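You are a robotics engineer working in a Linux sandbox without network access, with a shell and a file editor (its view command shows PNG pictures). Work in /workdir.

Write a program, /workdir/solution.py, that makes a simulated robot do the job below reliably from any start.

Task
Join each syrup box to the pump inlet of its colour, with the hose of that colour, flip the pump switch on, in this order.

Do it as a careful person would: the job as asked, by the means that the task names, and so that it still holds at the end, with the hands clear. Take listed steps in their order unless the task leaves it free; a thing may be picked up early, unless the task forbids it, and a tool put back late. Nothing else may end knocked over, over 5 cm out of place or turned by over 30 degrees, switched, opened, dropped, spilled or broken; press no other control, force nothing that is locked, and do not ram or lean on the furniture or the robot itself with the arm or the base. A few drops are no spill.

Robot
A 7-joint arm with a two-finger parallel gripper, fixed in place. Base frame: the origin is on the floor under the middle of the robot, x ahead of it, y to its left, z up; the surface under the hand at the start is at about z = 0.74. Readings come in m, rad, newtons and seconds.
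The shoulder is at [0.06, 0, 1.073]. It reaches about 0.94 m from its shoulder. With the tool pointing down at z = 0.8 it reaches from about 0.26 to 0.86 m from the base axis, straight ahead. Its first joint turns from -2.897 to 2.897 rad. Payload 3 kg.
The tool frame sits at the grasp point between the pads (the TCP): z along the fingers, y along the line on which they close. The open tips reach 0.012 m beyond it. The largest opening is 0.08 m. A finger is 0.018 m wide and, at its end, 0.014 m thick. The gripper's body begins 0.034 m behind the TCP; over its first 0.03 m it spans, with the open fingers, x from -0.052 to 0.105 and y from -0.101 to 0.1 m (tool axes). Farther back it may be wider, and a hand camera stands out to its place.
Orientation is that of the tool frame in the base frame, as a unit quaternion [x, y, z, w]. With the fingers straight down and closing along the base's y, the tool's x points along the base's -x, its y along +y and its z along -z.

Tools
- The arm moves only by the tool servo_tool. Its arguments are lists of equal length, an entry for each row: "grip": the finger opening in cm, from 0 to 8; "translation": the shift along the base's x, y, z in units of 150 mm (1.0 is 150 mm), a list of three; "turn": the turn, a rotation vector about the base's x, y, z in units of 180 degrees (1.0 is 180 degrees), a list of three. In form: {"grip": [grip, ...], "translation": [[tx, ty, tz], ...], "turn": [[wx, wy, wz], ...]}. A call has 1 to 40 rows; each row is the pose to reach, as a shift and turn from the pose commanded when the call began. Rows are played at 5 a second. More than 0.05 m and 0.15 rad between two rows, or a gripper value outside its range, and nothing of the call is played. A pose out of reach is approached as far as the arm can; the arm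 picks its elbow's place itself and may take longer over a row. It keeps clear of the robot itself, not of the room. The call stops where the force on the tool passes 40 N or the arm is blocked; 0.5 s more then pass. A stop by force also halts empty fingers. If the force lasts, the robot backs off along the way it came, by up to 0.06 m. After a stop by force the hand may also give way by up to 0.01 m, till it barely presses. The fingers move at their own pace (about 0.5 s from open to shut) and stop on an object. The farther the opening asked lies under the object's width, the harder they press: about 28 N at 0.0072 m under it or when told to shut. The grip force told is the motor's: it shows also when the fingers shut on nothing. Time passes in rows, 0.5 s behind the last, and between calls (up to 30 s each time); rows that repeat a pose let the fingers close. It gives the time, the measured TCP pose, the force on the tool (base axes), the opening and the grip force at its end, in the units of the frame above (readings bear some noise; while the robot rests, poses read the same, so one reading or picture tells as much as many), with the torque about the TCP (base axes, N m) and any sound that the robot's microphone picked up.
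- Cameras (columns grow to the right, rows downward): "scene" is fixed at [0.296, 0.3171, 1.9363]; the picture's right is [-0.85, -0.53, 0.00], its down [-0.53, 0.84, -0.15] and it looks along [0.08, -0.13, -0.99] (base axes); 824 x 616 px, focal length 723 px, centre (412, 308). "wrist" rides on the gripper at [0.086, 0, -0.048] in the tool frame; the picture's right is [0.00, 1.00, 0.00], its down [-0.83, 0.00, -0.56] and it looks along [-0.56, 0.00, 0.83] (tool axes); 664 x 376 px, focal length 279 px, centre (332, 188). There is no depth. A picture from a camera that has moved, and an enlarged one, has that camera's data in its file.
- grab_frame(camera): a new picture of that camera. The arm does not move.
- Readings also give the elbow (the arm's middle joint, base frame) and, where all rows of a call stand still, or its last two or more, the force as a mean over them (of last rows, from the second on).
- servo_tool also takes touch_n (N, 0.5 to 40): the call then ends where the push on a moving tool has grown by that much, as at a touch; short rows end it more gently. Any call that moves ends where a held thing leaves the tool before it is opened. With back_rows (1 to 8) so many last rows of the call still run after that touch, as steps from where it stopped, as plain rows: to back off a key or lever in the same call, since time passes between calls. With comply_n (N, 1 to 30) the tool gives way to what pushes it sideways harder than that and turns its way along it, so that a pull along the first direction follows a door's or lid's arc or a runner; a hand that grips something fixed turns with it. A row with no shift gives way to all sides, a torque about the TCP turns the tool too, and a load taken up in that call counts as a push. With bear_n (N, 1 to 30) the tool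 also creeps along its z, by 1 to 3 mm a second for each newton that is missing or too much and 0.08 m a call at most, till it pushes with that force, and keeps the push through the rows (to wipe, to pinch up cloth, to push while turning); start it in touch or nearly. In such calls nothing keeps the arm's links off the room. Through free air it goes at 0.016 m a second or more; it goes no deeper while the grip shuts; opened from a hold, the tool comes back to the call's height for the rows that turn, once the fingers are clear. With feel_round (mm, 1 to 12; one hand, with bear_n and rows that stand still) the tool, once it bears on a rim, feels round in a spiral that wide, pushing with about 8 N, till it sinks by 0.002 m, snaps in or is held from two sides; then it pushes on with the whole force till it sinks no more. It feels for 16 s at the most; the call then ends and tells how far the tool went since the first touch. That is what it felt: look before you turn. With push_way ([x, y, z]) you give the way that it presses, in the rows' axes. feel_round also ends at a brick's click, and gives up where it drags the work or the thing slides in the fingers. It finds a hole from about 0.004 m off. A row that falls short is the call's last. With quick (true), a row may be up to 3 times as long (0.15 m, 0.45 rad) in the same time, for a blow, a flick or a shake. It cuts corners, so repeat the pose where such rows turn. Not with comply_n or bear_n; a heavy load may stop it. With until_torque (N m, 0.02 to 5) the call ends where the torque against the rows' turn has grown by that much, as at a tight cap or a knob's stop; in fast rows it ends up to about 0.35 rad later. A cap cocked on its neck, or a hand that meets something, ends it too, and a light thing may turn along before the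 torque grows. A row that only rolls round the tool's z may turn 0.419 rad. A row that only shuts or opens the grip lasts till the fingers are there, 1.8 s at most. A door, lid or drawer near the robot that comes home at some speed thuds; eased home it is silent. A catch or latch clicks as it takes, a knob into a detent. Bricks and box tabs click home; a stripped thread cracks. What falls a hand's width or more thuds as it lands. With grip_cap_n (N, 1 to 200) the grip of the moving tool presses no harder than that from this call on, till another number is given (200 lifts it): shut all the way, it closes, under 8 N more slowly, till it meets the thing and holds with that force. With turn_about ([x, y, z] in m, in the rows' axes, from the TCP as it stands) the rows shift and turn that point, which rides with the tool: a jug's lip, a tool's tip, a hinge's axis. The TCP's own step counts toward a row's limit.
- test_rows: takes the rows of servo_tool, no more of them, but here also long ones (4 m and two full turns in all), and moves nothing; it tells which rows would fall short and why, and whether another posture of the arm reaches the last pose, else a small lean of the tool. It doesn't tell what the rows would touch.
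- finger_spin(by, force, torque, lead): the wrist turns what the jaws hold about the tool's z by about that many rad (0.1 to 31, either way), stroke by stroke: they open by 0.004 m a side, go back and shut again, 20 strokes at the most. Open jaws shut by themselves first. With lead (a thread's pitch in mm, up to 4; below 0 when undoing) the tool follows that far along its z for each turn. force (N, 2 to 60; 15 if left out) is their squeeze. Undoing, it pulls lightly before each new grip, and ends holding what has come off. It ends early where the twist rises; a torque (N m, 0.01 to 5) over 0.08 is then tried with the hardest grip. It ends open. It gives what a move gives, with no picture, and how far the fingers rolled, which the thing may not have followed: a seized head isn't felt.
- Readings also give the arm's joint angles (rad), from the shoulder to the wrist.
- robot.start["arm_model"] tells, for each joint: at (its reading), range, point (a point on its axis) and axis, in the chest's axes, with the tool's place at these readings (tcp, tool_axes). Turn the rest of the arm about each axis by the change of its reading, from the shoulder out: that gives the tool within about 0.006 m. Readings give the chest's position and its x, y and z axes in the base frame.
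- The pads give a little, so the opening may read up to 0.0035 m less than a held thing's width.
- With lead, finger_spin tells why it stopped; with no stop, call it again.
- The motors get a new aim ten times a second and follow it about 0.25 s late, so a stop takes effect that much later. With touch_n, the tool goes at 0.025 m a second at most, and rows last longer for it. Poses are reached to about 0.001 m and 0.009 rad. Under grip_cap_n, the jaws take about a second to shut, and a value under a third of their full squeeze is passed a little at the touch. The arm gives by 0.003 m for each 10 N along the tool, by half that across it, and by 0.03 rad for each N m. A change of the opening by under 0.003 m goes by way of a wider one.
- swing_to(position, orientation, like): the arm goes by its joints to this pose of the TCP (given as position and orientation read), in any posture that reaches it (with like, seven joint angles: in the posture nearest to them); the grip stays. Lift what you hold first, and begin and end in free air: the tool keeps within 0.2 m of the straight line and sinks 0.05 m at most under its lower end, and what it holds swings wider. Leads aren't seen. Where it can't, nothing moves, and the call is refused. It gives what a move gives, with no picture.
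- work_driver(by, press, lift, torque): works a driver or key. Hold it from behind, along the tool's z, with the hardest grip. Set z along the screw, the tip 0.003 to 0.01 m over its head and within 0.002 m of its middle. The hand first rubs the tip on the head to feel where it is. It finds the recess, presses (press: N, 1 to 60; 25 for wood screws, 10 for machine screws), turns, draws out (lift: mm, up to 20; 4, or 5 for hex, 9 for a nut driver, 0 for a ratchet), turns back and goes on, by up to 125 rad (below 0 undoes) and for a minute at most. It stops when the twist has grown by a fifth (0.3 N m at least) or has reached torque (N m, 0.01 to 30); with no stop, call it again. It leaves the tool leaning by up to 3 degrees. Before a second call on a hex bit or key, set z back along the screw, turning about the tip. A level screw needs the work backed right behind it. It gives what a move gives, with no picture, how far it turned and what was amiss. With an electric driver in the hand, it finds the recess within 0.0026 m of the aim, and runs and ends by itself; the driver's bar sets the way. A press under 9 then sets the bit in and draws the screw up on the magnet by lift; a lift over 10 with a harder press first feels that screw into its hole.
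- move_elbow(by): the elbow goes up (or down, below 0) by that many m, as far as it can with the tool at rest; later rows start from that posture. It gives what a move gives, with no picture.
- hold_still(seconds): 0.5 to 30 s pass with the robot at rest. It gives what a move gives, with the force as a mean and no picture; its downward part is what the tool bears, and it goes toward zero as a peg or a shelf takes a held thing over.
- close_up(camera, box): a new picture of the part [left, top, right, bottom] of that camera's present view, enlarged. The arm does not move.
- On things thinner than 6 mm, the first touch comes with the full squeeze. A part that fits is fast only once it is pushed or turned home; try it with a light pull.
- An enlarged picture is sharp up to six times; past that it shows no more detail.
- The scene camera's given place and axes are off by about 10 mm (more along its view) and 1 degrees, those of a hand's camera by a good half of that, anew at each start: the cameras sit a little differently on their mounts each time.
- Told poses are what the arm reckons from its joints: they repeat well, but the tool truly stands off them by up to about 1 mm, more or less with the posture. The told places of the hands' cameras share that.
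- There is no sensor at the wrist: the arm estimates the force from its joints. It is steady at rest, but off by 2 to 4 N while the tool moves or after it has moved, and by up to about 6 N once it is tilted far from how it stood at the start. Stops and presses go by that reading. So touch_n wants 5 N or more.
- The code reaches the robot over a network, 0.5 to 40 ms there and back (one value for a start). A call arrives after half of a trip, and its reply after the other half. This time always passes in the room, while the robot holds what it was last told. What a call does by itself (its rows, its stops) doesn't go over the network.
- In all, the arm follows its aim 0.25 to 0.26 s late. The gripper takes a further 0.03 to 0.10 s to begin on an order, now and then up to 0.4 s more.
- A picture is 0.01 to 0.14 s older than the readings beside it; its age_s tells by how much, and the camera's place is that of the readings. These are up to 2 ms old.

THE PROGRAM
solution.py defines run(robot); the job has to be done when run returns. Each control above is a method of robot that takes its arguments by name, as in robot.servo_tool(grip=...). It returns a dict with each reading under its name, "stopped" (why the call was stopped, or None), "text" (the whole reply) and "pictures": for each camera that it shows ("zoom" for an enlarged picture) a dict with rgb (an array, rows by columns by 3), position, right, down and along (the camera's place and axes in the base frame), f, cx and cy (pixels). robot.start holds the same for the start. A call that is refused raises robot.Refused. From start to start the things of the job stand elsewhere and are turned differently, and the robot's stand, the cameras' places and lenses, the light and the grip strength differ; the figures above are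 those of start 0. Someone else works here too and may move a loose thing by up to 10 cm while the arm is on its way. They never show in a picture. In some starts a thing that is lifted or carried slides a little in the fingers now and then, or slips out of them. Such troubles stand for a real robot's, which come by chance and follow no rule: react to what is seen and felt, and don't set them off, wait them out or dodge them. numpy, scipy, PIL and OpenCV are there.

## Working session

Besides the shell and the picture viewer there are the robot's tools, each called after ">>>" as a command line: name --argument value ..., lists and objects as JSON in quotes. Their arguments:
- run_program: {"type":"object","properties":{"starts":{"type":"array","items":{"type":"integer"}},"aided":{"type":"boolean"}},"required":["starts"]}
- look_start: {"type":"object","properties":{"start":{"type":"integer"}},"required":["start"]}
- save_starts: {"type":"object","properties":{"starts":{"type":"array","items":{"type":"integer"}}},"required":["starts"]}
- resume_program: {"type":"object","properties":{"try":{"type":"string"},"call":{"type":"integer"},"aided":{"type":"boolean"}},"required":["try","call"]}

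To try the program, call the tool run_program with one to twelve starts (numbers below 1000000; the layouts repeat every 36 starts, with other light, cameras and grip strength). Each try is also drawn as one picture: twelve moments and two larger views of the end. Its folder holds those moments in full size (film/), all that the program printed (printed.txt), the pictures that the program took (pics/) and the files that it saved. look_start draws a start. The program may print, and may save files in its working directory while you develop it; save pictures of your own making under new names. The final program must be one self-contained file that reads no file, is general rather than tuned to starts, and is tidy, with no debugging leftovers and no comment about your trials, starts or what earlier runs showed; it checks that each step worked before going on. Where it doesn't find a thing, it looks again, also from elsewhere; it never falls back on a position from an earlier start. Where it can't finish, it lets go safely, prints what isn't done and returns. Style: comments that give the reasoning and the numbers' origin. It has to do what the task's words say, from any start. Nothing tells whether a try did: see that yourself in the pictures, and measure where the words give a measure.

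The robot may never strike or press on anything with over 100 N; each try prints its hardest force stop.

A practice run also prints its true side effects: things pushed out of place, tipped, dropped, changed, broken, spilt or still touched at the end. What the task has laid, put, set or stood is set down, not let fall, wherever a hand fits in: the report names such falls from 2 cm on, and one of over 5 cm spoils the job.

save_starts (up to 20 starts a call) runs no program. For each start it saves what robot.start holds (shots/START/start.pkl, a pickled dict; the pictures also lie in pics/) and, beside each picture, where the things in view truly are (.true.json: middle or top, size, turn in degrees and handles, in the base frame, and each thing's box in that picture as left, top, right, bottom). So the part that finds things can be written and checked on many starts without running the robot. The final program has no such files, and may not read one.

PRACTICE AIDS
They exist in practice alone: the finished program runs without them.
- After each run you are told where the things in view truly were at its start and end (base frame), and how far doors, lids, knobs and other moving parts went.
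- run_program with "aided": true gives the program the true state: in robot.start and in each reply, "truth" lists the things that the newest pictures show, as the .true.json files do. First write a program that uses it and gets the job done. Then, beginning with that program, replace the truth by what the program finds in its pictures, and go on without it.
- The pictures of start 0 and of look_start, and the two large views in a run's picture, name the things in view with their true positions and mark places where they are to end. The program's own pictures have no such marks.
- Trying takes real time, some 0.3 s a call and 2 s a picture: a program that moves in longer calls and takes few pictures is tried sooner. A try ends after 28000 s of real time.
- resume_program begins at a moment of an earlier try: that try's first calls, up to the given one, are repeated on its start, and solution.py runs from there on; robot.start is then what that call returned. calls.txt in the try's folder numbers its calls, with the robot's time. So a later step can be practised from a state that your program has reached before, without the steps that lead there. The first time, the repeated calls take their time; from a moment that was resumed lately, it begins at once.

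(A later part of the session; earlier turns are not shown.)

```bash
cd /workdir && cat src/g_plan.py src/h_job.py src/dbg.py
```

```text
TILTS = {"inlet": np.radians(20), "box": np.radians(29)}
GRIP_BEHIND = 0.0125
OPENING = 0.026
FOOTPRINT = grid(np.linspace(-0.004, 0.014, 4), [-0.026, -0.02, -0.014, 0, 0.014, 0.02, 0.026], [0.0])
OVER_PLUG = grid(np.linspace(-0.015, 0.035, 6), [0.0], [0.0])
UNDER_CAMERA = grid([-0.125, -0.11, -0.095], [-0.012, 0, 0.012], [0.0])


def grips_at(points, yaws, tilt, behind=0.0):
    """Poses with the finger tips 1 mm over the table and the TCP so far behind these points."""
    yaws = np.asarray(yaws, float)
    poses = np.zeros(yaws.shape + (6,))
    poses[..., 0] = points[..., 0] - behind * np.cos(yaws)
    poses[..., 1] = points[..., 1] - behind * np.sin(yaws)
    poses[..., 2] = TABLE + 0.001 + 0.009 * np.sin(tilt) + 0.012 * np.cos(tilt)
    poses[..., 3], poses[..., 4] = yaws, tilt
    return poses


def facing(poses):
    return poses[..., 3] - np.arctan2(poses[..., 1], poses[..., 0] - SHOULDER[0])


def shortfall(value, wanted):
    return np.maximum(1 - value / wanted, 0)


class End:
    """A free end of a hose and the port that it belongs in; its plug may be a guess."""

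    def __init__(self, colour, kind, plug, root, seen):
        self.colour, self.kind, self.plug, self.root, self.seen = colour, kind, plug, root, seen
        self.port = (colour, kind)


class Planner:
    def __init__(self, arm, station):
        self.arm, self.station = arm, station
        self.setbacks, self.failed = dict.fromkeys(HUES, 0), []
        self.random = np.random.default_rng(0)

    def pick_poses(self, end, centres, yaws, tilt=None):
        station = self.station
        outward = station.side_of(end.colour) * (1 if end.kind == "box" else -1)
        middle = station.row.yaw + outward * np.radians(40)
        poses = grips_at(centres, middle + wrap(yaws - middle), tilt or TILTS[end.kind], GRIP_BEHIND)
        poses[..., 3] += np.clip(np.radians(-112) - facing(poses), 0, np.radians(14))
        return poses

    def urgency(self, end):
        station = self.station
        cost = 0.5 * self.setbacks[end.colour]
        if station.anchor(end.colour):
            return cost + 5 * abs(station.row.local(station.ports[end.port].origin)[1])
        return cost + 10 * (station.row.local((end.plug.centre + end.root) / 2)[0] - station.edge) + 1.5 * (end.kind == "box")

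    def ends(self, table, colour):
        station, points = self.station, table.hoses[colour]
        anchor = station.anchor(colour)
        if anchor:
            roots = {"box" if anchor == "inlet" else "inlet": station.ports[colour, anchor].world([-0.05, 0, TABLE])}
        elif len(points):
            order = np.argsort(station.side_of(colour) * station.row.local(points)[:, 1])
            roots = {"box": points[order[:30]].mean(0), "inlet": points[order[-30:]].mean(0)}
        if len(points) < 100:
            return
        for kind, root in roots.items():
            distances = np.linalg.norm((points - root)[:, :2], axis=1)
            plugs = [plug for plug in table.plugs[colour]
                     if anchor or np.linalg.norm(plug.centre - root) > 0.5 * distances.max()]
            if plugs:
                yield End(colour, kind, max(plugs, key=lambda plug: np.linalg.norm(plug.centre - root)), root, True)
                continue
            last = points[np.argsort(distances)[-30:]].mean(0)
            yaw = np.arctan2(*(last - root)[1::-1])
            if station.row.local(last)[0] < station.edge + 0.01:
                last = last + max(0.33 - distances.max(), 0) * heading(yaw)
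            yield End(colour, kind, Plug(last, yaw), root, False)

    def tries_at(self, point):
        return sum(np.linalg.norm(point[:2] - spot[:2]) < 0.012 for spot in self.failed)

    def pick_cost(self, table, end):
        if not end.seen:
            return np.inf
        station, plug = self.station, end.plug
        pose = self.pick_poses(end, plug.centre, plug.yaw)
        clearance, beside = station.clearance(pose), table.room(end.colour, pose, np.r_[FOOTPRINT, OVER_PLUG])
        inside = station.row.local(plug.centre)[0] - station.edge
        DBG.log('pick?', end.port, np.round(station.row.local(plug.centre) * 1e3), 'yaw %.0f facing %.0f' % (np.degrees(pose[3] - station.row.yaw), np.degrees(facing(pose))), 'clear %.3f beside %.3f' % (clearance, beside), self.tries_at(plug.centre), self.arm.reaches(shifted(pose, 0.1 * UP), pose))
        if (clearance < 0.004 or beside < 0.003 or inside < -0.005 or self.tries_at(plug.centre) > 1
                or not self.arm.reaches(shifted(pose, 0.1 * UP), pose)):
            return np.inf
        return (self.urgency(end) + shortfall(beside, 0.008)
                + 0.3 * shortfall(table.room(end.colour, pose, UNDER_CAMERA), 0.005))

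    def hose_grips(self, table, end):
        station, points = self.station, table.hoses[end.colour]
        tree, poses, costs = cKDTree(points[:, :2]), [], []
        for seed in points[np.unique(np.round(points[:, :2] / 0.008), axis=0, return_index=True)[1]]:
            middle = points[tree.query_ball_point(seed[:2], 0.008)].mean(0)
            piece = points[tree.query_ball_point(middle[:2], 0.018)]
            if len(piece) < 20:
                continue
            spreads, axes = np.linalg.eigh(np.cov(piece[:, :2].T))
            width, length = np.sqrt(12 * abs(spreads))
            if width > 0.014 or length < 0.026:
                continue
            along = np.arctan2(*axes[::-1, 1]) - station.row.yaw
            for way, skew, tilt in grid([-1, 0, 1], np.radians([-20, 0, 20]), np.radians([0, 25])):
                yaw = wrap(along) + way * np.pi + skew
                if abs(yaw) < np.radians(115):
                    pose = grips_at(middle, station.row.yaw + yaw, tilt, 0.007 * tilt)
                    pose[2] = max(pose[2], middle[2] - 0.002)
                    poses.append(pose)
                    costs.append(60 * width + 30 * (middle[2] - TABLE) + abs(skew) + 0.5 * tilt + 0.05 * abs(yaw)
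                                 + 10 * np.linalg.norm(middle - end.plug.centre) + self.tries_at(middle))
        if not poses:
            return []
        poses, costs = np.array(poses), np.array(costs)
        beside = table.room(end.colour, poses, FOOTPRINT - [0.005, 0, 0])
        costs += shortfall(beside, 0.008) + 3 * (beside < 0.003) + 3 * (facing(poses) < np.radians(-120))
        costs += shortfall(station.row.local(poses[:, :3])[:, 0] - station.edge, 0.015)
        costs[station.clearance(poses) < 0.006] = np.inf
        return [(costs[k], poses[k]) for k in np.argsort(costs)[:50] if costs[k] < np.inf]

    def places(self, table, end):
        """Where the plug could lie free, by how much the hose turns on the way, and what that costs."""
        station, row, plug = self.station, self.station.row, end.plug
        anchor = station.anchor(end.colour)
        u, v, bend = grid(np.arange(station.edge + 0.02, -0.05, 0.01),
                          row.local(plug.centre)[1] + np.arange(-0.24, 0.25, 0.02), np.radians([-15, 0, 15, 30, -30])).T
        centres = row.world(np.c_[u, v, np.full(len(u), plug.centre[2])])
        before, after = (plug.centre - end.root)[:2], (centres - end.root)[:, :2]
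        turns = wrap(np.arctan2(*after.T[::-1]) - np.arctan2(*before[::-1])) + bend
        stretch = np.linalg.norm(after, axis=1) - np.linalg.norm(before)
        moved = np.linalg.norm(centres - plug.centre, axis=1)
        picks = self.pick_poses(end, centres, plug.yaw + turns - 0.5 * bend)
        radius = np.linalg.norm(picks[:, :2] - SHOULDER[:2], axis=1)
        costs = (3 * shortfall(station.clearance(picks), 0.03)
                 + 2.5 * shortfall(table.room(end.colour, picks, np.r_[FOOTPRINT, OVER_PLUG]), 0.02)
                 + 2 * shortfall(u - station.edge, 0.055)
                 + 30 * np.maximum(abs(radius - 0.53) - 0.21, 0)
                 + 3 * np.maximum(np.radians(-115) - facing(picks), 0)
                 + 1.2 * abs(bend) + 10 * np.maximum(-stretch, 0) + (25 if anchor else 0) * np.maximum(stretch, 0)
                 + 3 * moved + 2 * (moved < 0.02)
                 + 0.1 * self.setbacks[end.colour] * self.random.standard_normal(len(u)))
        if not anchor:
            # A hose keeps its waves when it is drawn along, so all of it must find room on the table.
            body = spun(table.hoses[end.colour][::25] - plug.centre, turns - 0.5 * bend) + centres[:, None]
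            costs += 1.5 * shortfall(row.local(body)[..., 0].min(1) - station.edge, 0.03)
            costs += 0.5 * shortfall(station.gap(body).min(1), 0.02)
        best = np.argsort(costs)[:150]
        return costs[best], centres[best], turns[best]

    def shift(self, table, end):
        """The cost of laying a plug free, the grip on its hose and the pose to take that to."""
        station, row, plug = self.station, self.station.row, end.plug
        costs, centres, turns = self.places(table, end)
        plans = []
        for cost, grip in self.hose_grips(table, end):
            goals = np.tile(grip, (len(turns), 1))
            goals[:, :2] = (centres + spun(grip[:3] - plug.centre, turns)[:, 0])[:, :2]
            goals[:, 3] += turns
            total = cost + costs + 0.7 * shortfall(table.room(end.colour, goals, FOOTPRINT), 0.005)
            total += shortfall(row.local(goals[:, :3])[:, 0] - station.edge, 0.02)
            total[station.clearance(goals) < 0.008] = np.inf
            plans += [(total[k], grip, goals[k], k) for k in np.argsort(total)[:2] if total[k] < np.inf]
        for cost, grip, goal, k in sorted(plans, key=lambda plan: plan[0])[:40]:
            if self.arm.reaches(shifted(grip, 0.08 * UP), grip) and self.arm.reaches(goal):
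                DBG.shift(station, end, cost, costs[k], centres[k], turns[k], grip, goal)
                return cost + self.urgency(end), grip, goal
        return np.inf, None, None


CARRY = 0.835


class Job:
    def __init__(self, robot):
        self.robot, self.arm = robot, Arm(robot)
        self.eyes = DBG.eyes = Eyes(robot, self.arm)
        self.station = self.planner = None
        self.taken_from, self.switched = None, False

    def set_up(self):
        self.arm.set_grip(OPENING)
        self.station = Station(locate_row(self.robot, self.eyes))
        self.planner = Planner(self.arm, self.station)
        calibrate(self.eyes, self.station)
        for side in (-1, 1):
            measure_boxes(self.eyes, self.station, side)

    def colours(self, side):
        return [colour for colour in HUES if self.station.side_of(colour) == side]

    def square_up(self, side):
        station, arm, row = self.station, self.arm, self.station.row
        for _ in range(4):
            faces = [station.ports[colour, "box"] for colour in self.colours(side)]
            poses = [pose_at(face.world([-GRIP_BEHIND - PLUG_HALF, 0, PORT_Z + PLUG_RADIUS]), face.yaw, TILTS["box"])
                     for face in faces]
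            if station.clearance(np.array(poses), plugs=False).min() > 0.003:
                return
            face = max(faces, key=lambda face: abs(row.local(face.origin)[1]))
            skew = side * (face.yaw - row.yaw)
            if skew > np.radians(14):
                spot, way = face.world([0, side * 0.032, 0.815]), heading(face.yaw + side * np.radians(50))
                length = min((skew - np.radians(11)) / 6.9, 0.03)
            else:
                spot, way = face.world([0, side * 0.014 * np.sign(skew), 0.815]), heading(face.yaw)
                length = np.clip(-0.014 - row.local(face.origin)[0], 0.003, 0.03)
            DBG.log('push', side, np.degrees(skew), length)
            touch = pose_at(spot - row.axes @ [0.015, side * 0.014 * np.sign(skew), 0], row.yaw, np.radians(45))
            start = shifted(touch, -0.012 * row.axes[:, 0])
            arm.set_grip(0.0)
            self.eyes.go(start, [shifted(touch, length * way)])
            arm.move(touch, shifted(touch, (length + 0.002) * way), speed=0.015, touch_n=28)
            arm.move(shifted(arm.aim, -0.025 * row.axes[:, 0]), speed=0.05)
            arm.set_grip(OPENING)
            measure_boxes(self.eyes, station, side)

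    def lower(self, pose):
        """Goes down to a pose at the table; tells by how much something stopped it short."""
        arm = self.arm
        if not arm.move(shifted(pose, 0.02 * UP), speed=0.1):
            raise Trouble("the way down was blocked")
        arm.move(pose, speed=0.015, touch_n=6)
        return arm.pose[2] - pose[2]

    def take_plug(self, end):
        arm, eyes, plug = self.arm, self.eyes, end.plug
        pose = self.planner.pick_poses(end, plug.centre, plug.yaw)
        eyes.go(shifted(pose, 0.115 * UP), [pose])
        views = [eyes.look_at(plug.centre, 0.03)]
        if not arm.move(shifted(pose, 0.045 * UP), speed=0.15):
            raise Trouble("the way down was blocked")
        views.append(eyes.look_at(plug.centre, 0.03))
        fitted = fit_plug(views, end.colour, plug)
        DBG.fit(views, plug, fitted)
        if fitted is None or np.linalg.norm(fitted.centre - plug.centre) > 0.012:
            raise Trouble("the plug is not where it was seen")
        if fitted.pitch > np.radians(8) or fitted.pitch < np.radians(-15):
            raise Trouble("the plug lies too steeply")
        pose = self.planner.pick_poses(end, fitted.centre, fitted.yaw, min(pose[4] + fitted.pitch, np.radians(32)))
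        pose[2] = max(pose[2], (fitted.centre - GRIP_BEHIND * fitted.axes[:, 0])[2] + 0.007)
        if self.lower(pose) > 0.0025:
            raise Trouble("the fingers came down on something")
        arm.set_grip(0.0)
        inward = max(self.station.edge + 0.07 - self.station.row.local(pose[:3])[0], 0)
        self.taken_from = shifted(pose, inward * self.station.row.axes[:, 0])
        if not 0.0125 < arm.width < 0.0175:
            raise Trouble("the fingers did not close on the plug alone")
        pose = arm.pose
        # The closing fingers turn the plug into line with themselves.
        front = (fitted.world([PLUG_HALF, 0, 0]) - pose[:3]) @ attitude(pose_at(pose[:3], fitted.yaw, pose[4]))
        return front * [1, 0, 1], max(pose[4] - fitted.pitch, TILTS[end.kind] - np.radians(0.5))

    def carry(self, goal, then=()):
        arm = self.arm
        if arm.aim[2] < CARRY and not arm.move(shifted(arm.aim, (CARRY - arm.aim[2]) * UP), speed=0.08):
            raise Trouble("lifting was stopped")
        arm.swing(goal, then, stride=0.33, steer=self.station.kept_off)
        if arm.width < 0.0125:
            raise Trouble("the plug slipped out")

    def aim_at(self, port):
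        """The port's middle as the hand's camera sees it from just before it."""
        face = self.station.ports[port]
        radius = INLET_RING if port[1] == "inlet" else BOX_RING
        centre = face.world(PORT_Z * UP)
        view = self.eyes.look_at(centre, 0.028)
        for _, _, pixels in find_rings(view, face, radius, (-0.006, 0.007), (-0.006, 0.007)):
            if len(pixels) >= 15:
                def misfit(shift):
                    moved = Frame(face.world(shift), face.yaw)
                    return 1000 * np.r_[ring_misfit(view, pixels, moved, radius, PORT_Z + shift[2]),
                                        shift * [0.5, 0.1, 0.3]]
                fit = least_squares(misfit, np.zeros(3), loss="cauchy", f_scale=0.3, x_scale=1e-3)
                DBG.log('aim', port, len(pixels), np.round(fit.x * 1e3, 1), (abs(fit.fun) < 0.3).sum())
                if (abs(fit.fun) < 0.3).sum() >= 15:
                    return centre + face.axes @ fit.x
        return None

    def push_home(self, flush, way):
        arm = self.arm
        heard = len(arm.sounds)
        rest = arm.force @ way
        arm.move(shifted(flush, -0.006 * way), speed=0.01, touch_n=10)
        for _ in range(10):
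            if "snap" in " ".join(arm.sounds[heard:]):
                return True
            if rest - arm.force @ way > 19 or (arm.pose - flush)[:3] @ way > 0.008:
                break
            arm.move(shifted(arm.aim, 0.002 * way))
        return "snap" in " ".join(arm.sounds[heard:])

    def join(self, end):
        arm, port = self.arm, end.port
        face = self.station.ports[port]
        way = face.axes[:, 0]
        front, tilt = self.take_plug(end)
        DBG.hand(self, 'held')
        flush = pose_at(face.world(PORT_Z * UP), face.yaw, tilt)
        flush = shifted(flush, -attitude(flush) @ front)
        self.carry(shifted(flush, 0.052 * UP - 0.048 * way), [shifted(flush, -0.02 * way), shifted(flush, 0.01 * way)])
        DBG.hand(self, 'carried')
        seen = self.aim_at(port)
        if seen is not None:
            flush = shifted(flush, seen - face.world(PORT_Z * UP))
        elif end.kind == "box":
            raise Trouble("the box is not where it was")
        before = shifted(flush, -(TIP_LENGTH + 0.006) * way)
        if not arm.move(shifted(before, 0.025 * UP), before, before, speed=0.06):
            raise Trouble("the way to the port was blocked")
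        if not self.push_home(flush, way):
            DBG.hand(self, 'stuck')
            arm.move(shifted(flush, -(TIP_LENGTH + 0.002) * way), speed=0.02)
            heard = len(arm.sounds)
            arm.play([arm.aim] * 4, bear_n=10, feel_round=5, push_way=way.tolist())
            arm.aim = arm.pose
            found = shifted(arm.aim, ((flush - arm.aim)[:3] @ way) * way)
            if "snap" not in " ".join(arm.sounds[heard:]) and not self.push_home(found, way):
                DBG.hand(self, 'stuck')
                arm.move(shifted(arm.pose, -0.025 * way), speed=0.03)
                raise Trouble("the plug did not latch")
        self.station.seated.add(port)
        self.taken_from = None
        arm.move(arm.pose)
        arm.set_grip(0.023)
        arm.move(shifted(arm.aim, 0.04 * UP - 0.008 * way), speed=0.08)
        arm.grip = OPENING
        DBG.log('SEATED', port)

    def shift_hose(self, grip, goal):
        arm, lift = self.arm, 0.05
        self.eyes.go(shifted(grip, 0.06 * UP), [grip])
        if self.lower(grip) > 0.004:
            raise Trouble("the fingers came down on something")
        arm.set_grip(0.0)
        if arm.width < 0.003:
            raise Trouble("the fingers missed the hose")
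        self.taken_from = grip
        if not arm.move(shifted(grip, lift * UP), speed=0.08):
            raise Trouble("lifting was stopped")
        arm.swing(shifted(goal, lift * UP), [goal], stride=0.33, steer=self.station.kept_off)
        self.taken_from = goal
        self.let_go()

    def let_go(self):
        arm, place = self.arm, self.taken_from
        self.taken_from = None
        try:
            if place is not None and arm.width > 0.003:
                if np.linalg.norm((place - arm.aim)[:2]) > 0.01:
                    arm.move(shifted(arm.aim, max(CARRY - arm.aim[2], 0) * UP), speed=0.08)
                    arm.swing(shifted(place, 0.05 * UP), [place], stride=0.33, steer=self.station.kept_off)
                self.lower(shifted(place, 0.001 * UP))
        except Trouble:
            arm.move(shifted(arm.aim, (TABLE + 0.017 - arm.aim[2]) * UP), speed=0.025, touch_n=6)
        arm.set_grip(OPENING)
        arm.move(shifted(arm.aim, 0.03 * UP), speed=0.08)

    def check_seated(self, table, side):
        for port in [port for port in self.station.seated if self.station.side_of(port[0]) == side]:
            body = self.station.ports[port].world(grid([-0.027, -0.024, -0.021], [-0.003, 0, 0.003], [PORT_Z + 0.004]))
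            shown = []
            for view in table.views:
                hue, saturation, value = np.median(view.sample(view.hsv, body, cv2.INTER_NEAREST), 0)
                card = all(low < x < high for x, (low, high) in zip((hue, saturation, value), CARDBOARD))
                shown.append(saturation > 0.22 and label_of(hue, saturation * value) == LABELS[port[0]] and not card)
            if not all(shown):
                DBG.log('shown', port, shown)
            if not any(shown):
                self.station.seated.discard(port)

    def free_ends(self, side):
        return {colour: sum((colour, kind) not in self.station.seated for kind in TILTS)
                for colour in self.colours(side)}

    def work(self, side, fewest, may_shift=True):
        """Joins the hoses of one side until none has so many free ends any more."""
        planner = self.planner
        for _ in range(DBG.steps):
            if max(self.free_ends(side).values()) < fewest:
                return
            table = survey(self.eyes, self.station, side)
            self.check_seated(table, side)
            free = self.free_ends(side)
            ends = [end for colour in free if free[colour] == max(free.values()) for end in planner.ends(table, colour)]
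            if not ends:
                return
            costs = [planner.pick_cost(table, end) for end in ends]
            if not may_shift and min(costs) > 2.5:
                return
            plans = [(cost, None, None) for cost in costs]
            if min(costs) == np.inf:
                plans = [planner.shift(table, end) for end in ends]
            (cost, grip, goal), end = min(zip(plans, ends), key=lambda choice: choice[0][0])
            if cost == np.inf:
                return
            planner.setbacks[end.colour] += 1
            try:
                if grip is None:
                    DBG.log('JOIN', end.port)
                    planner.failed.append(end.plug.centre)
                    self.join(end)
                    planner.setbacks[end.colour] = 0
                else:
                    DBG.log('SHIFT', end.port)
                    planner.failed.append(grip[:3])
                    self.shift_hose(grip, goal)
            except Trouble as trouble:
                DBG.log('TROUBLE', trouble)
                self.let_go()
                if "box" in str(trouble):
                    measure_boxes(self.eyes, self.station, side)
                    self.square_up(side)

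    def find_knob(self):
        row = self.station.row
        self.eyes.go_near(self.station.pose(0.02, 0, 0.96, 0, -12))
        top = grid(np.arange(0.0, 0.06, 0.0005), np.arange(-0.05, 0.05, 0.0005), [KNOB_TOP])
        view = self.eyes.look_at(row.world(top[[0, -1]]), 0.01)
        red = top[view.sample(view.labels(), row.world(top).reshape(120, -1, 3), cv2.INTER_NEAREST).ravel() == LABELS["red"]]
        if len(red) < 300:
            raise Trouble("the switch was not found")
        DBG.log('knob', len(red), np.percentile(red[:, 0], [2, 98]), np.median(red[:, 1]))
        return np.percentile(red[:, 0], 98) - 0.009, np.median(red[:, 1])

    def switch_on(self):
        arm, station = self.arm, self.station
        for _ in range(3):
            u, v = self.find_knob()
            if v < -0.012:
                self.switched = True
                return
            around = station.pose(u, v, PUMP_TOP + 0.017, 0, 0)
            self.eyes.go(shifted(around, 0.03 * UP), [around])
            if arm.move(around, speed=0.025, touch_n=6):
                arm.move(station.pose(u, -0.023, around[2], 0, 0), speed=0.012, touch_n=14)
                arm.move(shifted(arm.pose, 0.004 * station.row.axes[:, 1]))


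KNOB_TOP = 0.856


def run(robot):
    job = Job(robot)
    job.set_up()
    for side in (1, -1):
        job.square_up(side)
    job.work(1, 2, may_shift=False)
    for side, fewest in ((-1, 2), (1, 2), (1, 1), (-1, 1)):
        job.work(side, fewest)
    for side in (-1, 1):
        job.check_seated(survey(job.eyes, job.station, side), side)
    print(len(job.station.seated), job.arm.sounds)
    job.switch_on()


import pickle as _pk
class DBG:
    n = 0
    rings = []
    verbose = True
    @staticmethod
    def arm(a):
        l = a.reply
        if DBG.verbose:
            p = a.pose
            DBG.log('  t%.1f' % l['t'], np.round(p[:3], 4).tolist(), np.round(np.degrees(p[3:]), 1).tolist(), 'F', l['wrist_force'], 'w', l['gripper_width'], 'q', np.round(l['joint angles'], 1).tolist(), (l['stopped'] or '')[:75], l.get('heard', ''), l.get('the tool went since the first touch', ''), *[v for k, v in l.items() if 'out of reach' in k])
    @staticmethod
    def log(*a):
        with open('log.txt', 'a') as f: print(*a, file=f)
    @staticmethod
    def save(name, obj):
        _pk.dump(obj, open('d%03d_%s.pkl' % (DBG.n, name), 'wb')); DBG.n += 1


def _dbgdraw(table, station):
    cols = {'red': (0, 0, 255), 'brown': (30, 60, 110), 'orange': (0, 140, 255), 'yellow': (0, 220, 220), 'green': (0, 170, 0), 'blue': (255, 80, 0)}
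    row = station.row; v = table.views[0]
    side = np.sign(np.mean([row.local(w.origin)[1] for w in table.views]))
    v0 = 0.58 if side > 0 else 0.2
    pts = row.world(grid(0.03 - np.arange(330) / 1000, v0 - np.arange(780) / 1000, [0.748])).reshape(330, 780, 3)
    real = np.clip(v.sample(v.image, pts)[..., ::-1] * 190, 0, 255).astype(np.uint8)
    im = np.full((330, 780, 3), 235, np.uint8); im[int((0.03 - station.edge) * 1000):] = 170
    def cell(p):
        l = row.local(p); return int((v0 - l[1]) * 1000), int((0.03 - l[0]) * 1000)
    for c in LABELS:
        for p in table.hoses[c]:
            w = min(max(p[2] - 0.75, 0) / 0.05, 0.7); x, y = cell(p)
            if 0 <= x < 779 and 0 <= y < 329: im[y:y + 2, x:x + 2] = np.array(cols[c]) * (1 - w) + 235 * w
    for c in LABELS:
        for p in table.plugs[c]:
            cv2.arrowedLine(im, cell(p.centre), cell(p.centre + 0.035 * heading(p.yaw)), (0, 0, 0), 2)
            cv2.putText(im, '%d' % round((p.centre[2] - TABLE) * 1000), cell(p.centre + 0.012 * row.axes[:, 0]), 0, 0.45, (0, 0, 0), 1)
    for f in station.ports.values(): cv2.line(im, cell(f.world([0, -0.015, 0])), cell(f.world([0, 0.015, 0])), (0, 0, 0), 2)
    DBG.cell = cell
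    return real, im
def _dbgmap(table, station):
    DBG.last = 'm%03d.png' % DBG.n; DBG.pair = _dbgdraw(table, station); v = table.views[0]
    cv2.imwrite(DBG.last, np.hstack(DBG.pair))
    DBG.log('MAP m%03d' % DBG.n)
    DBG.save('map', ([dict(rgb=v.rgb, position=v.told_origin, right=v.told_axes[:, 0], down=v.told_axes[:, 1], along=v.told_axes[:, 2], f=v.f, cx=v.centre[0], cy=v.centre[1]) for v in table.views], v.white, DBG.eyes.mount, (station.row.origin, station.row.yaw), station.edge, {k: (f.origin, f.yaw) for k, f in station.ports.items()}, set(station.seated)))
DBG.map = _dbgmap


DBG.steps = 9
def _dbghand(job, name):
    P = job.robot.close_up(camera='wrist', box=[249, 270, 415, 364])['pictures']['zoom']
    cv2.imwrite('h%03d_%s.png' % (DBG.n, name), P['rgb'][::2, ::2, ::-1]); DBG.n += 1
DBG.hand = _dbghand



def _dbgshift(st, end, cost, pc, centre, t, grip, goal):
    row = st.row; L = lambda p: np.round(row.local(p[:3])[:2] * 1e3)
    DBG.log('shift?', end.port, 'seen' if end.seen else 'GUESS', 'cost %.1f (%.1f)' % (cost, pc), 'plug', L(end.plug.centre), '%.0f' % np.degrees(end.plug.yaw - row.yaw), 'to', L(centre), 'turn %.0f' % np.degrees(t), 'grip', L(grip), np.round(np.degrees([grip[3] - row.yaw, grip[4]])))
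    if hasattr(DBG, 'pair'):
        im = DBG.pair[0]
        cv2.arrowedLine(im, DBG.cell(grip[:3]), DBG.cell(goal[:3]), (255, 0, 255), 1); cv2.circle(im, DBG.cell(grip[:3]), 5, (255, 0, 255), 1)
        cv2.arrowedLine(im, DBG.cell(centre), DBG.cell(centre + 0.03 * heading(end.plug.yaw + t)), (255, 255, 0), 2)
        cv2.imwrite(DBG.last, np.hstack(DBG.pair))
DBG.shift = _dbgshift

def _dbgfit(views, plug, fitted):
    ims = []
    for v in views:
        im = np.clip(v.image[..., ::-1] * 200, 0, 255).astype(np.uint8).copy()
        p = fitted or plug
        for q in v.project(p.world(p.borders(v.origin)[0])): cv2.circle(im, (int(q[0]), int(q[1])), 1, (0, 255, 0) if fitted else (255, 0, 255), -1)
        ims.append(im[:, 144:520])
    cv2.imwrite('f%03d.jpg' % DBG.n, np.hstack(ims)); DBG.n += 1
DBG.fit = _dbgfit
```

```bash
cd /workdir && ls runs && ls runs/017*/ | head -80; cat lg.sh ms.sh mont.py lib.py t_plan.py e9.py
```

```text
002_start1
004_start0
005_start2
006_start0
007_start0
008_start0
009_start0
009_start23
009_start33
009_start4
009_start6
009_start8
010_start6
011_start6
012_start6
013_start33
014_start33
015_start33
016_start33
017_start0
017_start33
runs/017_start0/:
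calls.txt
d000_map.pkl
d004_map.pkl
d005_map.pkl
d009_map.pkl
f001.jpg
f006.jpg
f010.jpg
film
film.png
h002_held.png
h003_carried.png
h007_held.png
h008_carried.png
h011_held.png
h012_carried.png
log.txt
m000.png
m004.png
m005.png
m009.png
pics
printed.txt
solution.py

runs/017_start33/:
calls.txt
d000_map.pkl
d004_map.pkl
d008_map.pkl
d009_map.pkl
d013_map.pkl
d017_map.pkl
d018_map.pkl
d019_map.pkl
d020_map.pkl
d024_map.pkl
d025_map.pkl
d026_map.pkl
d027_map.pkl
d028_map.pkl
d032_map.pkl
d036_map.pkl
d037_map.pkl
d038_map.pkl
d039_map.pkl
d040_map.pkl
d041_map.pkl
f001.jpg
f005.jpg
f010.jpg
f014.jpg
f021.jpg
f029.jpg
f033.jpg
film
film.png
h002_held.png
h003_carried.png
h006_held.png
h007_carried.png
h011_held.png
h012_carried.png
h015_held.png
h016_carried.png
h022_held.png
h023_carried.png
h030_held.png
h031_carried.png
h034_held.png
h035_carried.png
log.txt
m000.png
m004.png
m008.png
m009.png
m013.png
m017.png
m018.png
#!/bin/sh
# lg.sh RUNDIR : the planner's log without arm lines
grep -v '^  t\|^swing' $1/log.txt | cut -c1-190 | sed 's/  */ /g'
#!/bin/sh
# ms.sh RUNDIR n n n : the real halves of these maps
d=$1; shift
python3 - "$d" "$@" <<'PY'
import sys,cv2,glob,os
from mont import mont
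d=sys.argv[1]; fs=[f'{d}/m{int(n):03d}.png' for n in sys.argv[2:]] or sorted(glob.glob(d+'/m*.png'))
mont([cv2.imread(f)[:,:780] for f in fs],3,520,'tmp/m.png',[os.path.basename(f)[:4] for f in fs])
PY
import sys,cv2,numpy as np
def mont(ims,cols,w,out,labels=None):
    t=[]
    for i,im in enumerate(ims):
        if isinstance(im,str): im=cv2.imread(im)
        h=int(im.shape[0]*w/im.shape[1])
        im=cv2.resize(im,(w,h),interpolation=cv2.INTER_AREA if w<im.shape[1] else cv2.INTER_CUBIC)
        if labels: cv2.putText(im,str(labels[i]),(4,16),0,0.55,(255,255,0),2)
        t.append(im)
    H=max(a.shape[0] for a in t)
    t=[np.pad(a,((0,H-a.shape[0]),(0,0),(0,0))) for a in t]
    while len(t)%cols: t.append(np.zeros_like(t[0]))
    cv2.imwrite(out,np.vstack([np.hstack(t[i:i+cols]) for i in range(0,len(t),cols)]))
if __name__=='__main__':
    import os
    f=sys.argv[4:]
    mont(f,int(sys.argv[2]),int(sys.argv[3]),sys.argv[1],[os.path.basename(x)[:14] for x in f])
import pickle,json,glob,time,sys,os
from mont import mont
exec(''.join(open(f).read() for f in sorted(glob.glob('/workdir/src/[a-z]_*.py'))+['/workdir/src/dbg.py']))
np.set_printoptions(precision=3,suppress=True,linewidth=220)
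DBG.log=staticmethod(print)
def load_map(f):
    pics,white,mount,row,edge,ports,seated=pickle.load(open(f,'rb'))
    st=Station(Frame(*row)); st.edge=edge; st.ports={k:Frame(*v) for k,v in ports.items()}; st.seated=seated
    return [View(P,white,mount) for P in pics],st
def load_pic(f,white=None,mount=None):
    P=json.load(open(f.replace('.png','.json'))); P['rgb']=cv2.imread(f)[...,::-1].copy()
    return View(P,white,mount)
from lib import *
from lib import _dbgdraw
class R: start=pickle.load(open('shots/33/start.pkl','rb'))
arm=Arm(R); ims=[]
for f in sys.argv[1:]:
    views,st=load_map(f); T=TableMap(views,st); P=Planner(arm,st); DBG.pair=_dbgdraw(T,st); DBG.last='tmp/x.png'
    side=np.sign(np.mean([st.row.local(w.origin)[1] for w in views])); print(f)
    for c in HUES:
        if st.side_of(c)==side and not all((c,k) in st.seated for k in TILTS):
            for e in P.ends(T,c):
                t=time.time(); pc=P.pick_cost(T,e)
                if pc==np.inf: P.shift(T,e)
                print('   %.2f %.2fs'%(pc,time.time()-t))
    ims.append(np.hstack(DBG.pair))
mont(ims,1,1400,'tmp/m.png')
MODEL={'arm_model': {'at': [-0.04154, -0.28972, -0.02793, 2.21552, -0.00855, 1.21597, -0.0658], 'range': [[-2.86234, 2.86234], [-1.72788, 1.72788], [-2.86234, 2.86234], [0.10472, 3.03687], [-2.86234, 2.86234], [-0.57596, 3.12414], [-3.64774, 2.07694]], 'point': [[0.06, 0.0, 0.0], [0.06, 0.0, 0.0], [-0.0302, 0.0038, 0.3028], [0.0487, -0.0018, 0.3264], [0.4365, -0.0279, 0.2703], [0.4365, -0.0279, 0.2703], [0.5243, -0.0337, 0.1633]], 'axis': [[0.0, 0.0, 1.0], [0.0415, 0.9991, 0.0], [-0.2854, 0.0119, 0.9583], [0.0683, 0.9976, 0.008], [0.9356, -0.0613, -0.3476], [0.0653, 0.9979, 0.0], [-0.0001, 0.0, -1.0]], 'slides': [False, False, False, False, False, False, False], 'tcp': [0.5243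, -0.0337, 0.0633], 'tool_axes': [[-1.0, -0.0004, 0.0001], [-0.0004, 1.0, 0.0], [-0.0001, 0.0, -1.0]]}, 'chest position': [-0.0002, 0.0001, 1.0727], 'chest axes': [[1.0, 0.0, 0.0], [0.0, 1.0, 0.0], [0.0, 0.0, 1.0]]}

def run(robot):
    robot.start.update(MODEL)
    arm=Arm(robot); J=arm.joints; rad=np.radians
    np.set_printoptions(precision=2,suppress=True)
    def sw(q,name,like=True):
        p,R,_=J.forward(np.array(q))
        try:
            t=arm.reply['t']
            r=robot.swing_to(position=p.tolist(),orientation=Rotation.from_matrix(R).as_quat().tolist(),**(dict(like=list(q)) if like else {}))
            arm.reply=r; print(name,np.array(q),'->',np.array(r['joint angles']),'dt %.1f'%(r['t']-t),r['stopped'])
        except robot.Refused as e: print(name,np.array(q),'refused',e)
    q0=arm.angles
    g=pose_at([0.333,0.337,0.94],rad(-88),rad(20))
    q1,m=J.posture([g],q0); print(q1,m)
    for f in (0.25,0.5,0.75,1): sw(q0+(q1-q0)*f,'lin%.2f'%f)
    q2,m=J.solve(g,np.array([2.2,1.0,-1.4,2.3,0.9,1.4,1.8]),np.ones(7)); print(q2,m)
    sw(q2,'unflipped')
    sw(q2,'free',False)
    sw(q0,'back')
    sw(q2,'free from q0',False)
```

View /workdir/start0/pics/000_scene.png

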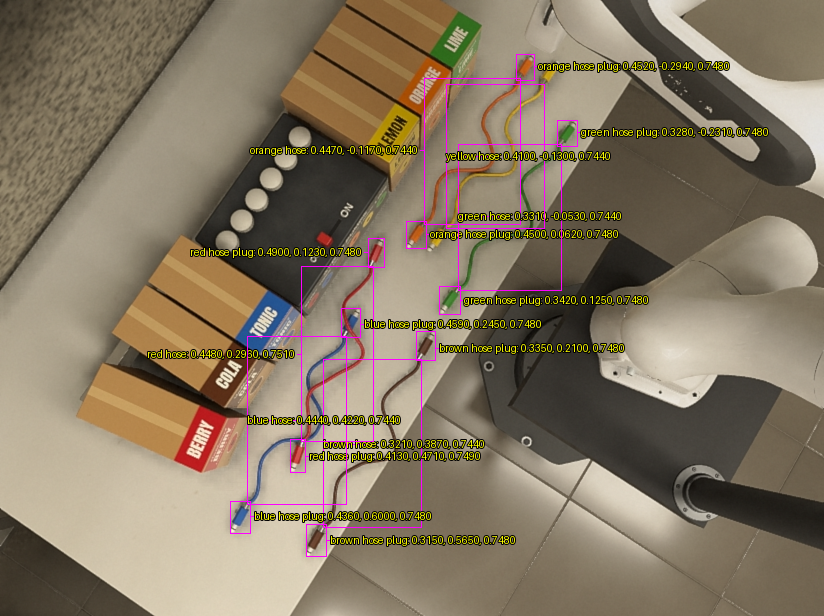

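```bash
cd /workdir && ./ms.sh runs/017_start33 && ./lg.sh runs/017_start33 | grep -v '^pick\|^fit\|^aim' | head -90
```

```text
cal 23 [3.5 2.5 4.1] [ 0.29 -0.15 -0.44] [0.52529161 0.25031066 0.00379177] 0.15899613060847262 [170. 158. 141.]
box green 60 [-3.000e-04 -3.526e-01] yaw 0.0 med 0.03
box orange 60 [-0.0003 -0.2622] yaw -0.1 med 0.04
box yellow 60 [-0.0003 -0.1719] yaw -0.2 med 0.03
box blue 60 [0.0011 0.1719] yaw 0.2 med 0.05
box red 60 [-0.025 0.3547] yaw 19.6 med 0.09
box brown 60 [0.0011 0.2621] yaw -0.1 med 0.08
push 1 19.627233524717465 0.021822265267355846
box blue 60 [0.0011 0.1715] yaw 0.1 med 0.06
box red 60 [-0.0204 0.3701] yaw 14.7 med 0.07
box brown 60 [0.0011 0.2617] yaw -0.0 med 0.09
edge -0.23899999999999993
MAP m000
JOIN ('brown', 'inlet')
SEATED ('brown', 'inlet')
MAP m004
JOIN ('red', 'inlet')
SEATED ('red', 'inlet')
MAP m008
MAP m009
JOIN ('yellow', 'inlet')
SEATED ('yellow', 'inlet')
MAP m013
JOIN ('green', 'inlet')
SEATED ('green', 'inlet')
MAP m017
shift? ('orange', 'box') seen cost 2.0 (0.2) plug [ -78. -372.] -89 to [-149. -372.] turn -11 grip [ -78. -319.] [43. 25.]
shift? ('orange', 'inlet') seen cost 3.0 (0.9) plug [-60. -18.] 88 to [-189. 202.] turn 14 grip [ -90. -166.] [35. 0.]
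SHIFT ('orange', 'inlet')
MAP m018
MAP m019
shift? ('blue', 'box') seen cost 1.8 (0.2) plug [-94. 376.] 89 to [-159. 376.] turn 10 grip [-100. 339.] [68. 25.]
shift? ('blue', 'inlet') seen cost 2.6 (0.7) plug [-96. 15.] -85 to [-189. -105.] turn -11 grip [-112. 159.] [-32. 0.]
SHIFT ('blue', 'inlet')
MAP m020
JOIN ('blue', 'box')
SEATED ('blue', 'box')
MAP m024
shift? ('red', 'box') GUESS cost 5.1 (2.1) plug [-373. 48.] -171 to [-179. -132.] turn 82 grip [-223. 90.] [22. 0.]
shift? ('brown', 'box') GUESS cost 5.7 (1.6) plug [-364. 20.] -180 to [-179. 260.] turn -77 grip [-121. 29.] [17. 0.]
shift? ('blue', 'inlet') GUESS cost 4.7 (2.1) plug [-151. -75.] -112 to [-179. -115.] turn 13 grip [-157. 45.] [103. 0.]
SHIFT ('blue', 'inlet')
MAP m025
shift? ('red', 'box') GUESS cost 8.2 (0.6) plug [-48. 361.] 90 to [-149. 341.] turn 8 grip [-95. 77.] [-15. 0.]
shift? ('brown', 'box') GUESS cost 5.8 (1.7) plug [-374. -6.] -175 to [-149. -246.] turn 80 grip [-121. 32.] [8. 0.]
SHIFT ('brown', 'box')
MAP m026
shown ('brown', 'inlet') [np.False_, np.False_]
shift? ('brown', 'box') seen cost 2.4 (0.9) plug [-32. 79.] 34 to [-129. 299.] turn 61 grip [-65. 57.] [14. 0.]
shift? ('brown', 'inlet') GUESS cost 4.9 (1.1) plug [-335. -41.] -157 to [-159. -201.] turn 59 grip [-83. 56.] [1. 0.]
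SHIFT ('brown', 'box')
MAP m027
shift? ('brown', 'box') GUESS cost 4.8 (1.2) plug [-437. 342.] 148 to [-179. 442.] turn -55 grip [-223. 206.] [-38. 0.]
shift? ('brown', 'inlet') seen cost 1.2 (0.1) plug [-167. 176.] -37 to [-79. 256.] turn 42 grip [-223. 206.] [-38. 0.]
SHIFT ('brown', 'inlet')
MAP m028
JOIN ('brown', 'inlet')
SEATED ('brown', 'inlet')
MAP m032
JOIN ('red', 'box')
SEATED ('red', 'box')
MAP m036
shift? ('brown', 'box') GUESS cost 4.0 (1.2) plug [-369. 72.] 171 to [-179. 272.] turn -54 grip [-225. 19.] [-51. 0.]
shift? ('blue', 'inlet') GUESS cost 4.1 (1.7) plug [-352. 59.] -160 to [-179. -121.] turn 61 grip [-224. 146.] [44. 0.]
SHIFT ('blue', 'inlet')
MAP m037
shift? ('brown', 'box') GUESS cost 5.2 (1.7) plug [-371. 29.] 178 to [-189. 229.] turn -55 grip [-238. 11.] [-42. 0.]
shift? ('blue', 'inlet') GUESS cost 3.8 (1.4) plug [-321. -5.] -147 to [-189. -125.] turn 47 grip [-219. 115.] [78. 0.]
SHIFT ('blue', 'inlet')
MAP m038
shift? ('brown', 'box') GUESS cost 4.4 (1.5) plug [-372. 47.] 175 to [-179. 287.] turn -74 grip [-224. 11.] [112. 0.]
SHIFT ('brown', 'box')
MAP m039
MAP m040
MAP m041
knob 1503 [0.0115 0.036 ] 0.016000000000000056
knob 1555 [0.011 0.0355] -0.015999999999999973
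```

View /workdir/tmp/m.png

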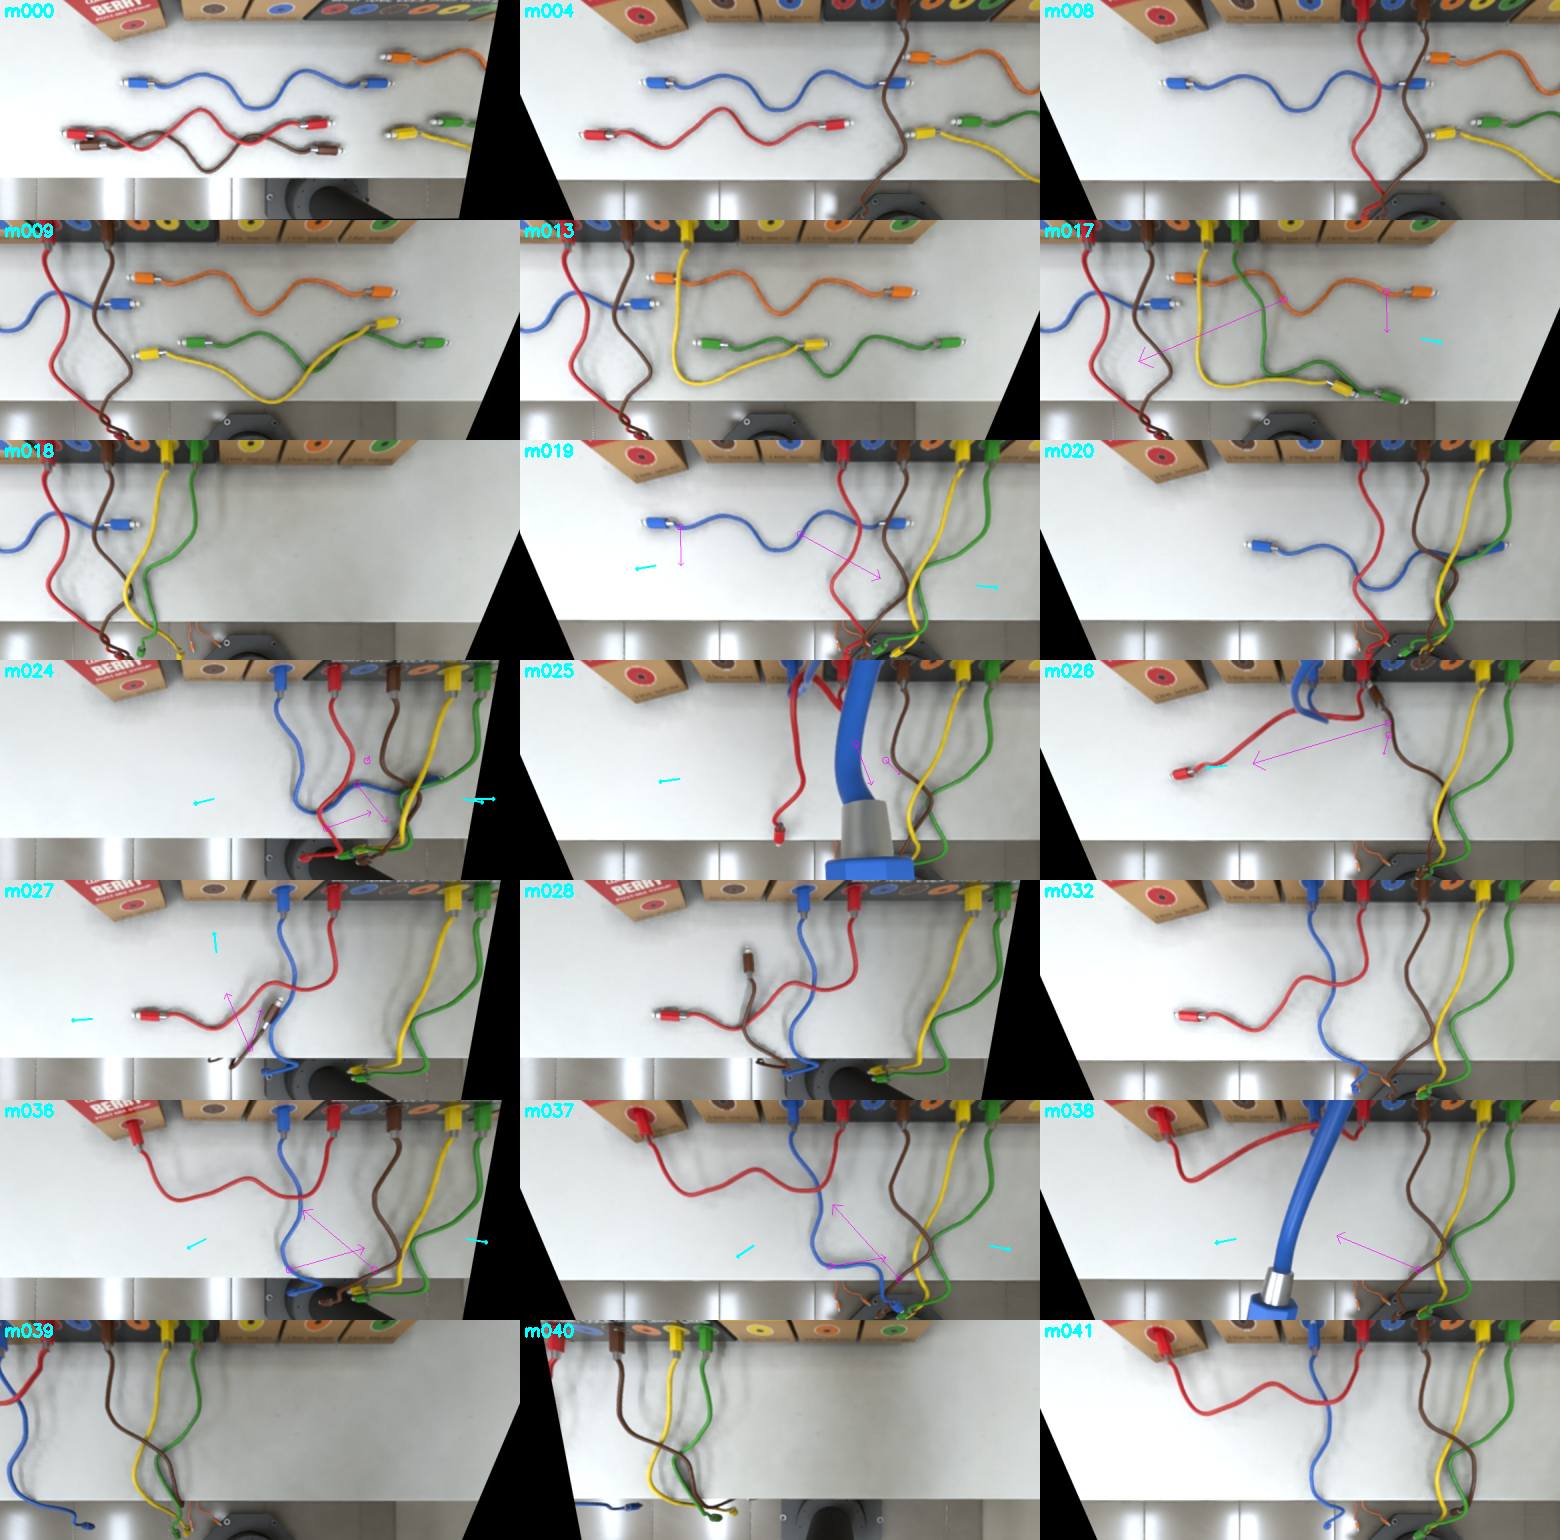

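```bash
cd /workdir && for d in runs/009_* runs/017_*; do echo $d $(stat -c %y $d/solution.py | cut -c12-19) $(stat -c %y $d/calls.txt | cut -c12-19) $(ls $d/pics | grep -c png) pics $(wc -l < $d/calls.txt) calls $(tail -1 $d/calls.txt | cut -c1-80); done; ls -la --time-style=full-iso runs/017_start33/*.png | awk '{print $7, $9}' | cut -c1-8,19- | head -50; head -30 runs/017_start33/calls.txt | cut -c1-150
```

```text
runs/009_start0 08:38:55 00:00:00 17 pics 25 calls 25 28.4 s grab_frame
runs/009_start23 08:38:25 00:00:00 17 pics 25 calls 25 29.4 s grab_frame
runs/009_start33 08:38:54 00:00:00 17 pics 25 calls 25 28.1 s grab_frame
runs/009_start4 08:38:27 00:00:00 17 pics 25 calls 25 26.8 s grab_frame
runs/009_start6 08:38:27 00:00:00 17 pics 25 calls 25 26.8 s grab_frame
runs/009_start8 08:38:27 00:00:00 17 pics 25 calls 25 26.6 s grab_frame
runs/017_start0 11:54:02 00:00:00 32 pics 123 calls 123 143.7 s swing_to
runs/017_start33 11:54:02 00:00:00 89 pics 451 calls 451 556.0 s close_up
00:00:00 runs/017_start33/film.png
11:55:18 runs/017_start33/h002_held.png
11:55:39 runs/017_start33/h003_carried.png
11:56:33 runs/017_start33/h006_held.png
11:56:48 runs/017_start33/h007_carried.png
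11:57:43 runs/017_start33/h011_held.png
11:58:04 runs/017_start33/h012_carried.png
11:59:06 runs/017_start33/h015_held.png
11:59:22 runs/017_start33/h016_carried.png
12:02:12 runs/017_start33/h022_held.png
12:02:42 runs/017_start33/h023_carried.png
12:08:19 runs/017_start33/h030_held.png
12:08:33 runs/017_start33/h031_carried.png
12:09:30 runs/017_start33/h034_held.png
12:09:55 runs/017_start33/h035_carried.png
11:55:03 runs/017_start33/m000.png
11:56:17 runs/017_start33/m004.png
11:57:24 runs/017_start33/m008.png
11:57:31 runs/017_start33/m009.png
11:58:49 runs/017_start33/m013.png
11:59:59 runs/017_start33/m017.png
12:00:58 runs/017_start33/m018.png
12:01:08 runs/017_start33/m019.png
12:01:59 runs/017_start33/m020.png
12:03:13 runs/017_start33/m024.png
12:04:17 runs/017_start33/m025.png
12:06:18 runs/017_start33/m026.png
12:07:21 runs/017_start33/m027.png
12:08:06 runs/017_start33/m028.png
12:09:13 runs/017_start33/m032.png
12:10:32 runs/017_start33/m036.png
12:11:29 runs/017_start33/m037.png
12:12:48 runs/017_start33/m038.png
12:14:12 runs/017_start33/m039.png
12:14:21 runs/017_start33/m040.png
12:14:29 runs/017_start33/m041.png
1 1.2 s servo_tool
2 5.9 s swing_to
3 7.9 s swing_to
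4 7.9 s grab_frame
5 7.9 s close_up
6 10.6 s swing_to
7 10.6 s close_up
8 12.8 s swing_to
9 14.8 s swing_to
10 14.8 s close_up
11 16.7 s swing_to
12 17.7 s servo_tool
13 17.7 s close_up
14 18.9 s servo_tool
15 21.6 s swing_to
16 21.6 s close_up
17 24.4 s swing_to
18 26.1 s swing_to
19 26.1 s close_up
20 28.0 s servo_tool
21 29.8 s swing_to
22 31.2 s servo_tool
23 34.4 s servo_tool
24 35.5 s servo_tool
25 36.4 s servo_tool
26 37.8 s servo_tool
27 39.5 s swing_to
28 39.5 s close_up
29 41.4 s swing_to
30 41.4 s grab_frame
```

```bash
cd /workdir && cat t_lay.py | head -40; python3 - <<'E'
import json,glob
j=json.load(open(glob.glob('shots/3/pics/*scene.true.json')[0]))
print(type(j), str(j)[:1500])
E
```

```text
import pickle,json,glob
for f in 'a_base'.split(): exec(open(f'src/{f}.py').read())
rows=pickle.load(open('rows.pkl','rb'))
ims=[]
for s in range(36):
    o,y=rows[s]; y=np.round(y/(np.pi/4))*np.pi/4
    F=Frame(o,y)
    T=json.load(open(f'shots/{s}/pics/000_scene.true.json'))['things']
    P=[(t['name'].split()[0],F.local(t['centre']),np.degrees(wrap(np.radians(t['yaw']+90)-y)),np.linalg.norm(t['centre'][:2])) for t in T if 'plug' in t['name']]
    near=sorted(P,key=lambda p:-p[1][0])[:4]
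    print(s,'%.2f %.2f'%tuple(F.axes.T[:2]@o),' | '.join('%s %d,%d %d'%(n[:2],p[0]*1e3,p[1]*1e3,a) for n,p,a,r in near),'| umin %d rmin %.2f rmax %.2f zmax %.3f'%(min(p[1][0] for p in P)*1e3,min(p[3] for p in P),max(p[3] for p in P),max(p[1][2] for p in P)))
<class 'dict'> {'time_s': 0.0, 'things': [{'name': 'brown hose', 'centre': [0.335, 0.542, 0.744], 'corners': [[0.339, 0.698, 0.748], [0.339, 0.698, 0.748], [0.332, 0.388, 0.748], [0.332, 0.388, 0.748]], 'top_z': 0.748, 'box': [121, 441, 349, 489]}, {'name': 'brown hose plug', 'centre': [0.339, 0.722, 0.748], 'size': [0.016, 0.016, 0.052], 'yaw': -1.0, 'tilt': 90, 'foot_top_z': [0.74, 0.756], 'box': [82, 457, 123, 470]}, {'name': 'brown hose plug', 'centre': [0.329, 0.364, 0.748], 'size': [0.016, 0.016, 0.052], 'yaw': 175.0, 'tilt': 90, 'foot_top_z': [0.74, 0.756], 'box': [349, 450, 387, 463]}, {'name': 'orange hose', 'centre': [0.441, 0.097, 0.746], 'corners': [[0.455, 0.25, 0.748], [0.442, -0.056, 0.748], [0.442, -0.056, 0.748], [0.455, 0.25, 0.748]], 'top_z': 0.751, 'box': [446, 355, 661, 397]}, {'name': 'orange hose plug', 'centre': [0.457, 0.274, 0.748], 'size': [0.016, 0.016, 0.052], 'yaw': -6.0, 'tilt': 90, 'foot_top_z': [0.74, 0.756], 'box': [410, 359, 447, 371]}, {'name': 'orange hose plug', 'centre': [0.442, -0.08, 0.748], 'size': [0.016, 0.016, 0.052], 'yaw': 180.0, 'tilt': 90, 'foot_top_z': [0.739, 0.757], 'box': [659, 356, 697, 368]}, {'name': 'red hose', 'centre': [0.423, 0.51, 0.744], 'corners': [[0.419, 0.666, 0.748], [0.419, 0.666, 0.748], [0.411, 0.354, 0.748], [0.411, 0.354, 0.748]], 'top_z': 0.748, 'box': [150, 379, 372, 420]}, {'name': 'red hose plug', 'centre': [0.416, 0.689, 0.748], 'size': [0.016, 0.016, 0.052], 'yaw': 9.0, 'tilt': 90, 'foot_top_z': [0.74, 0.756], 'bo
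```

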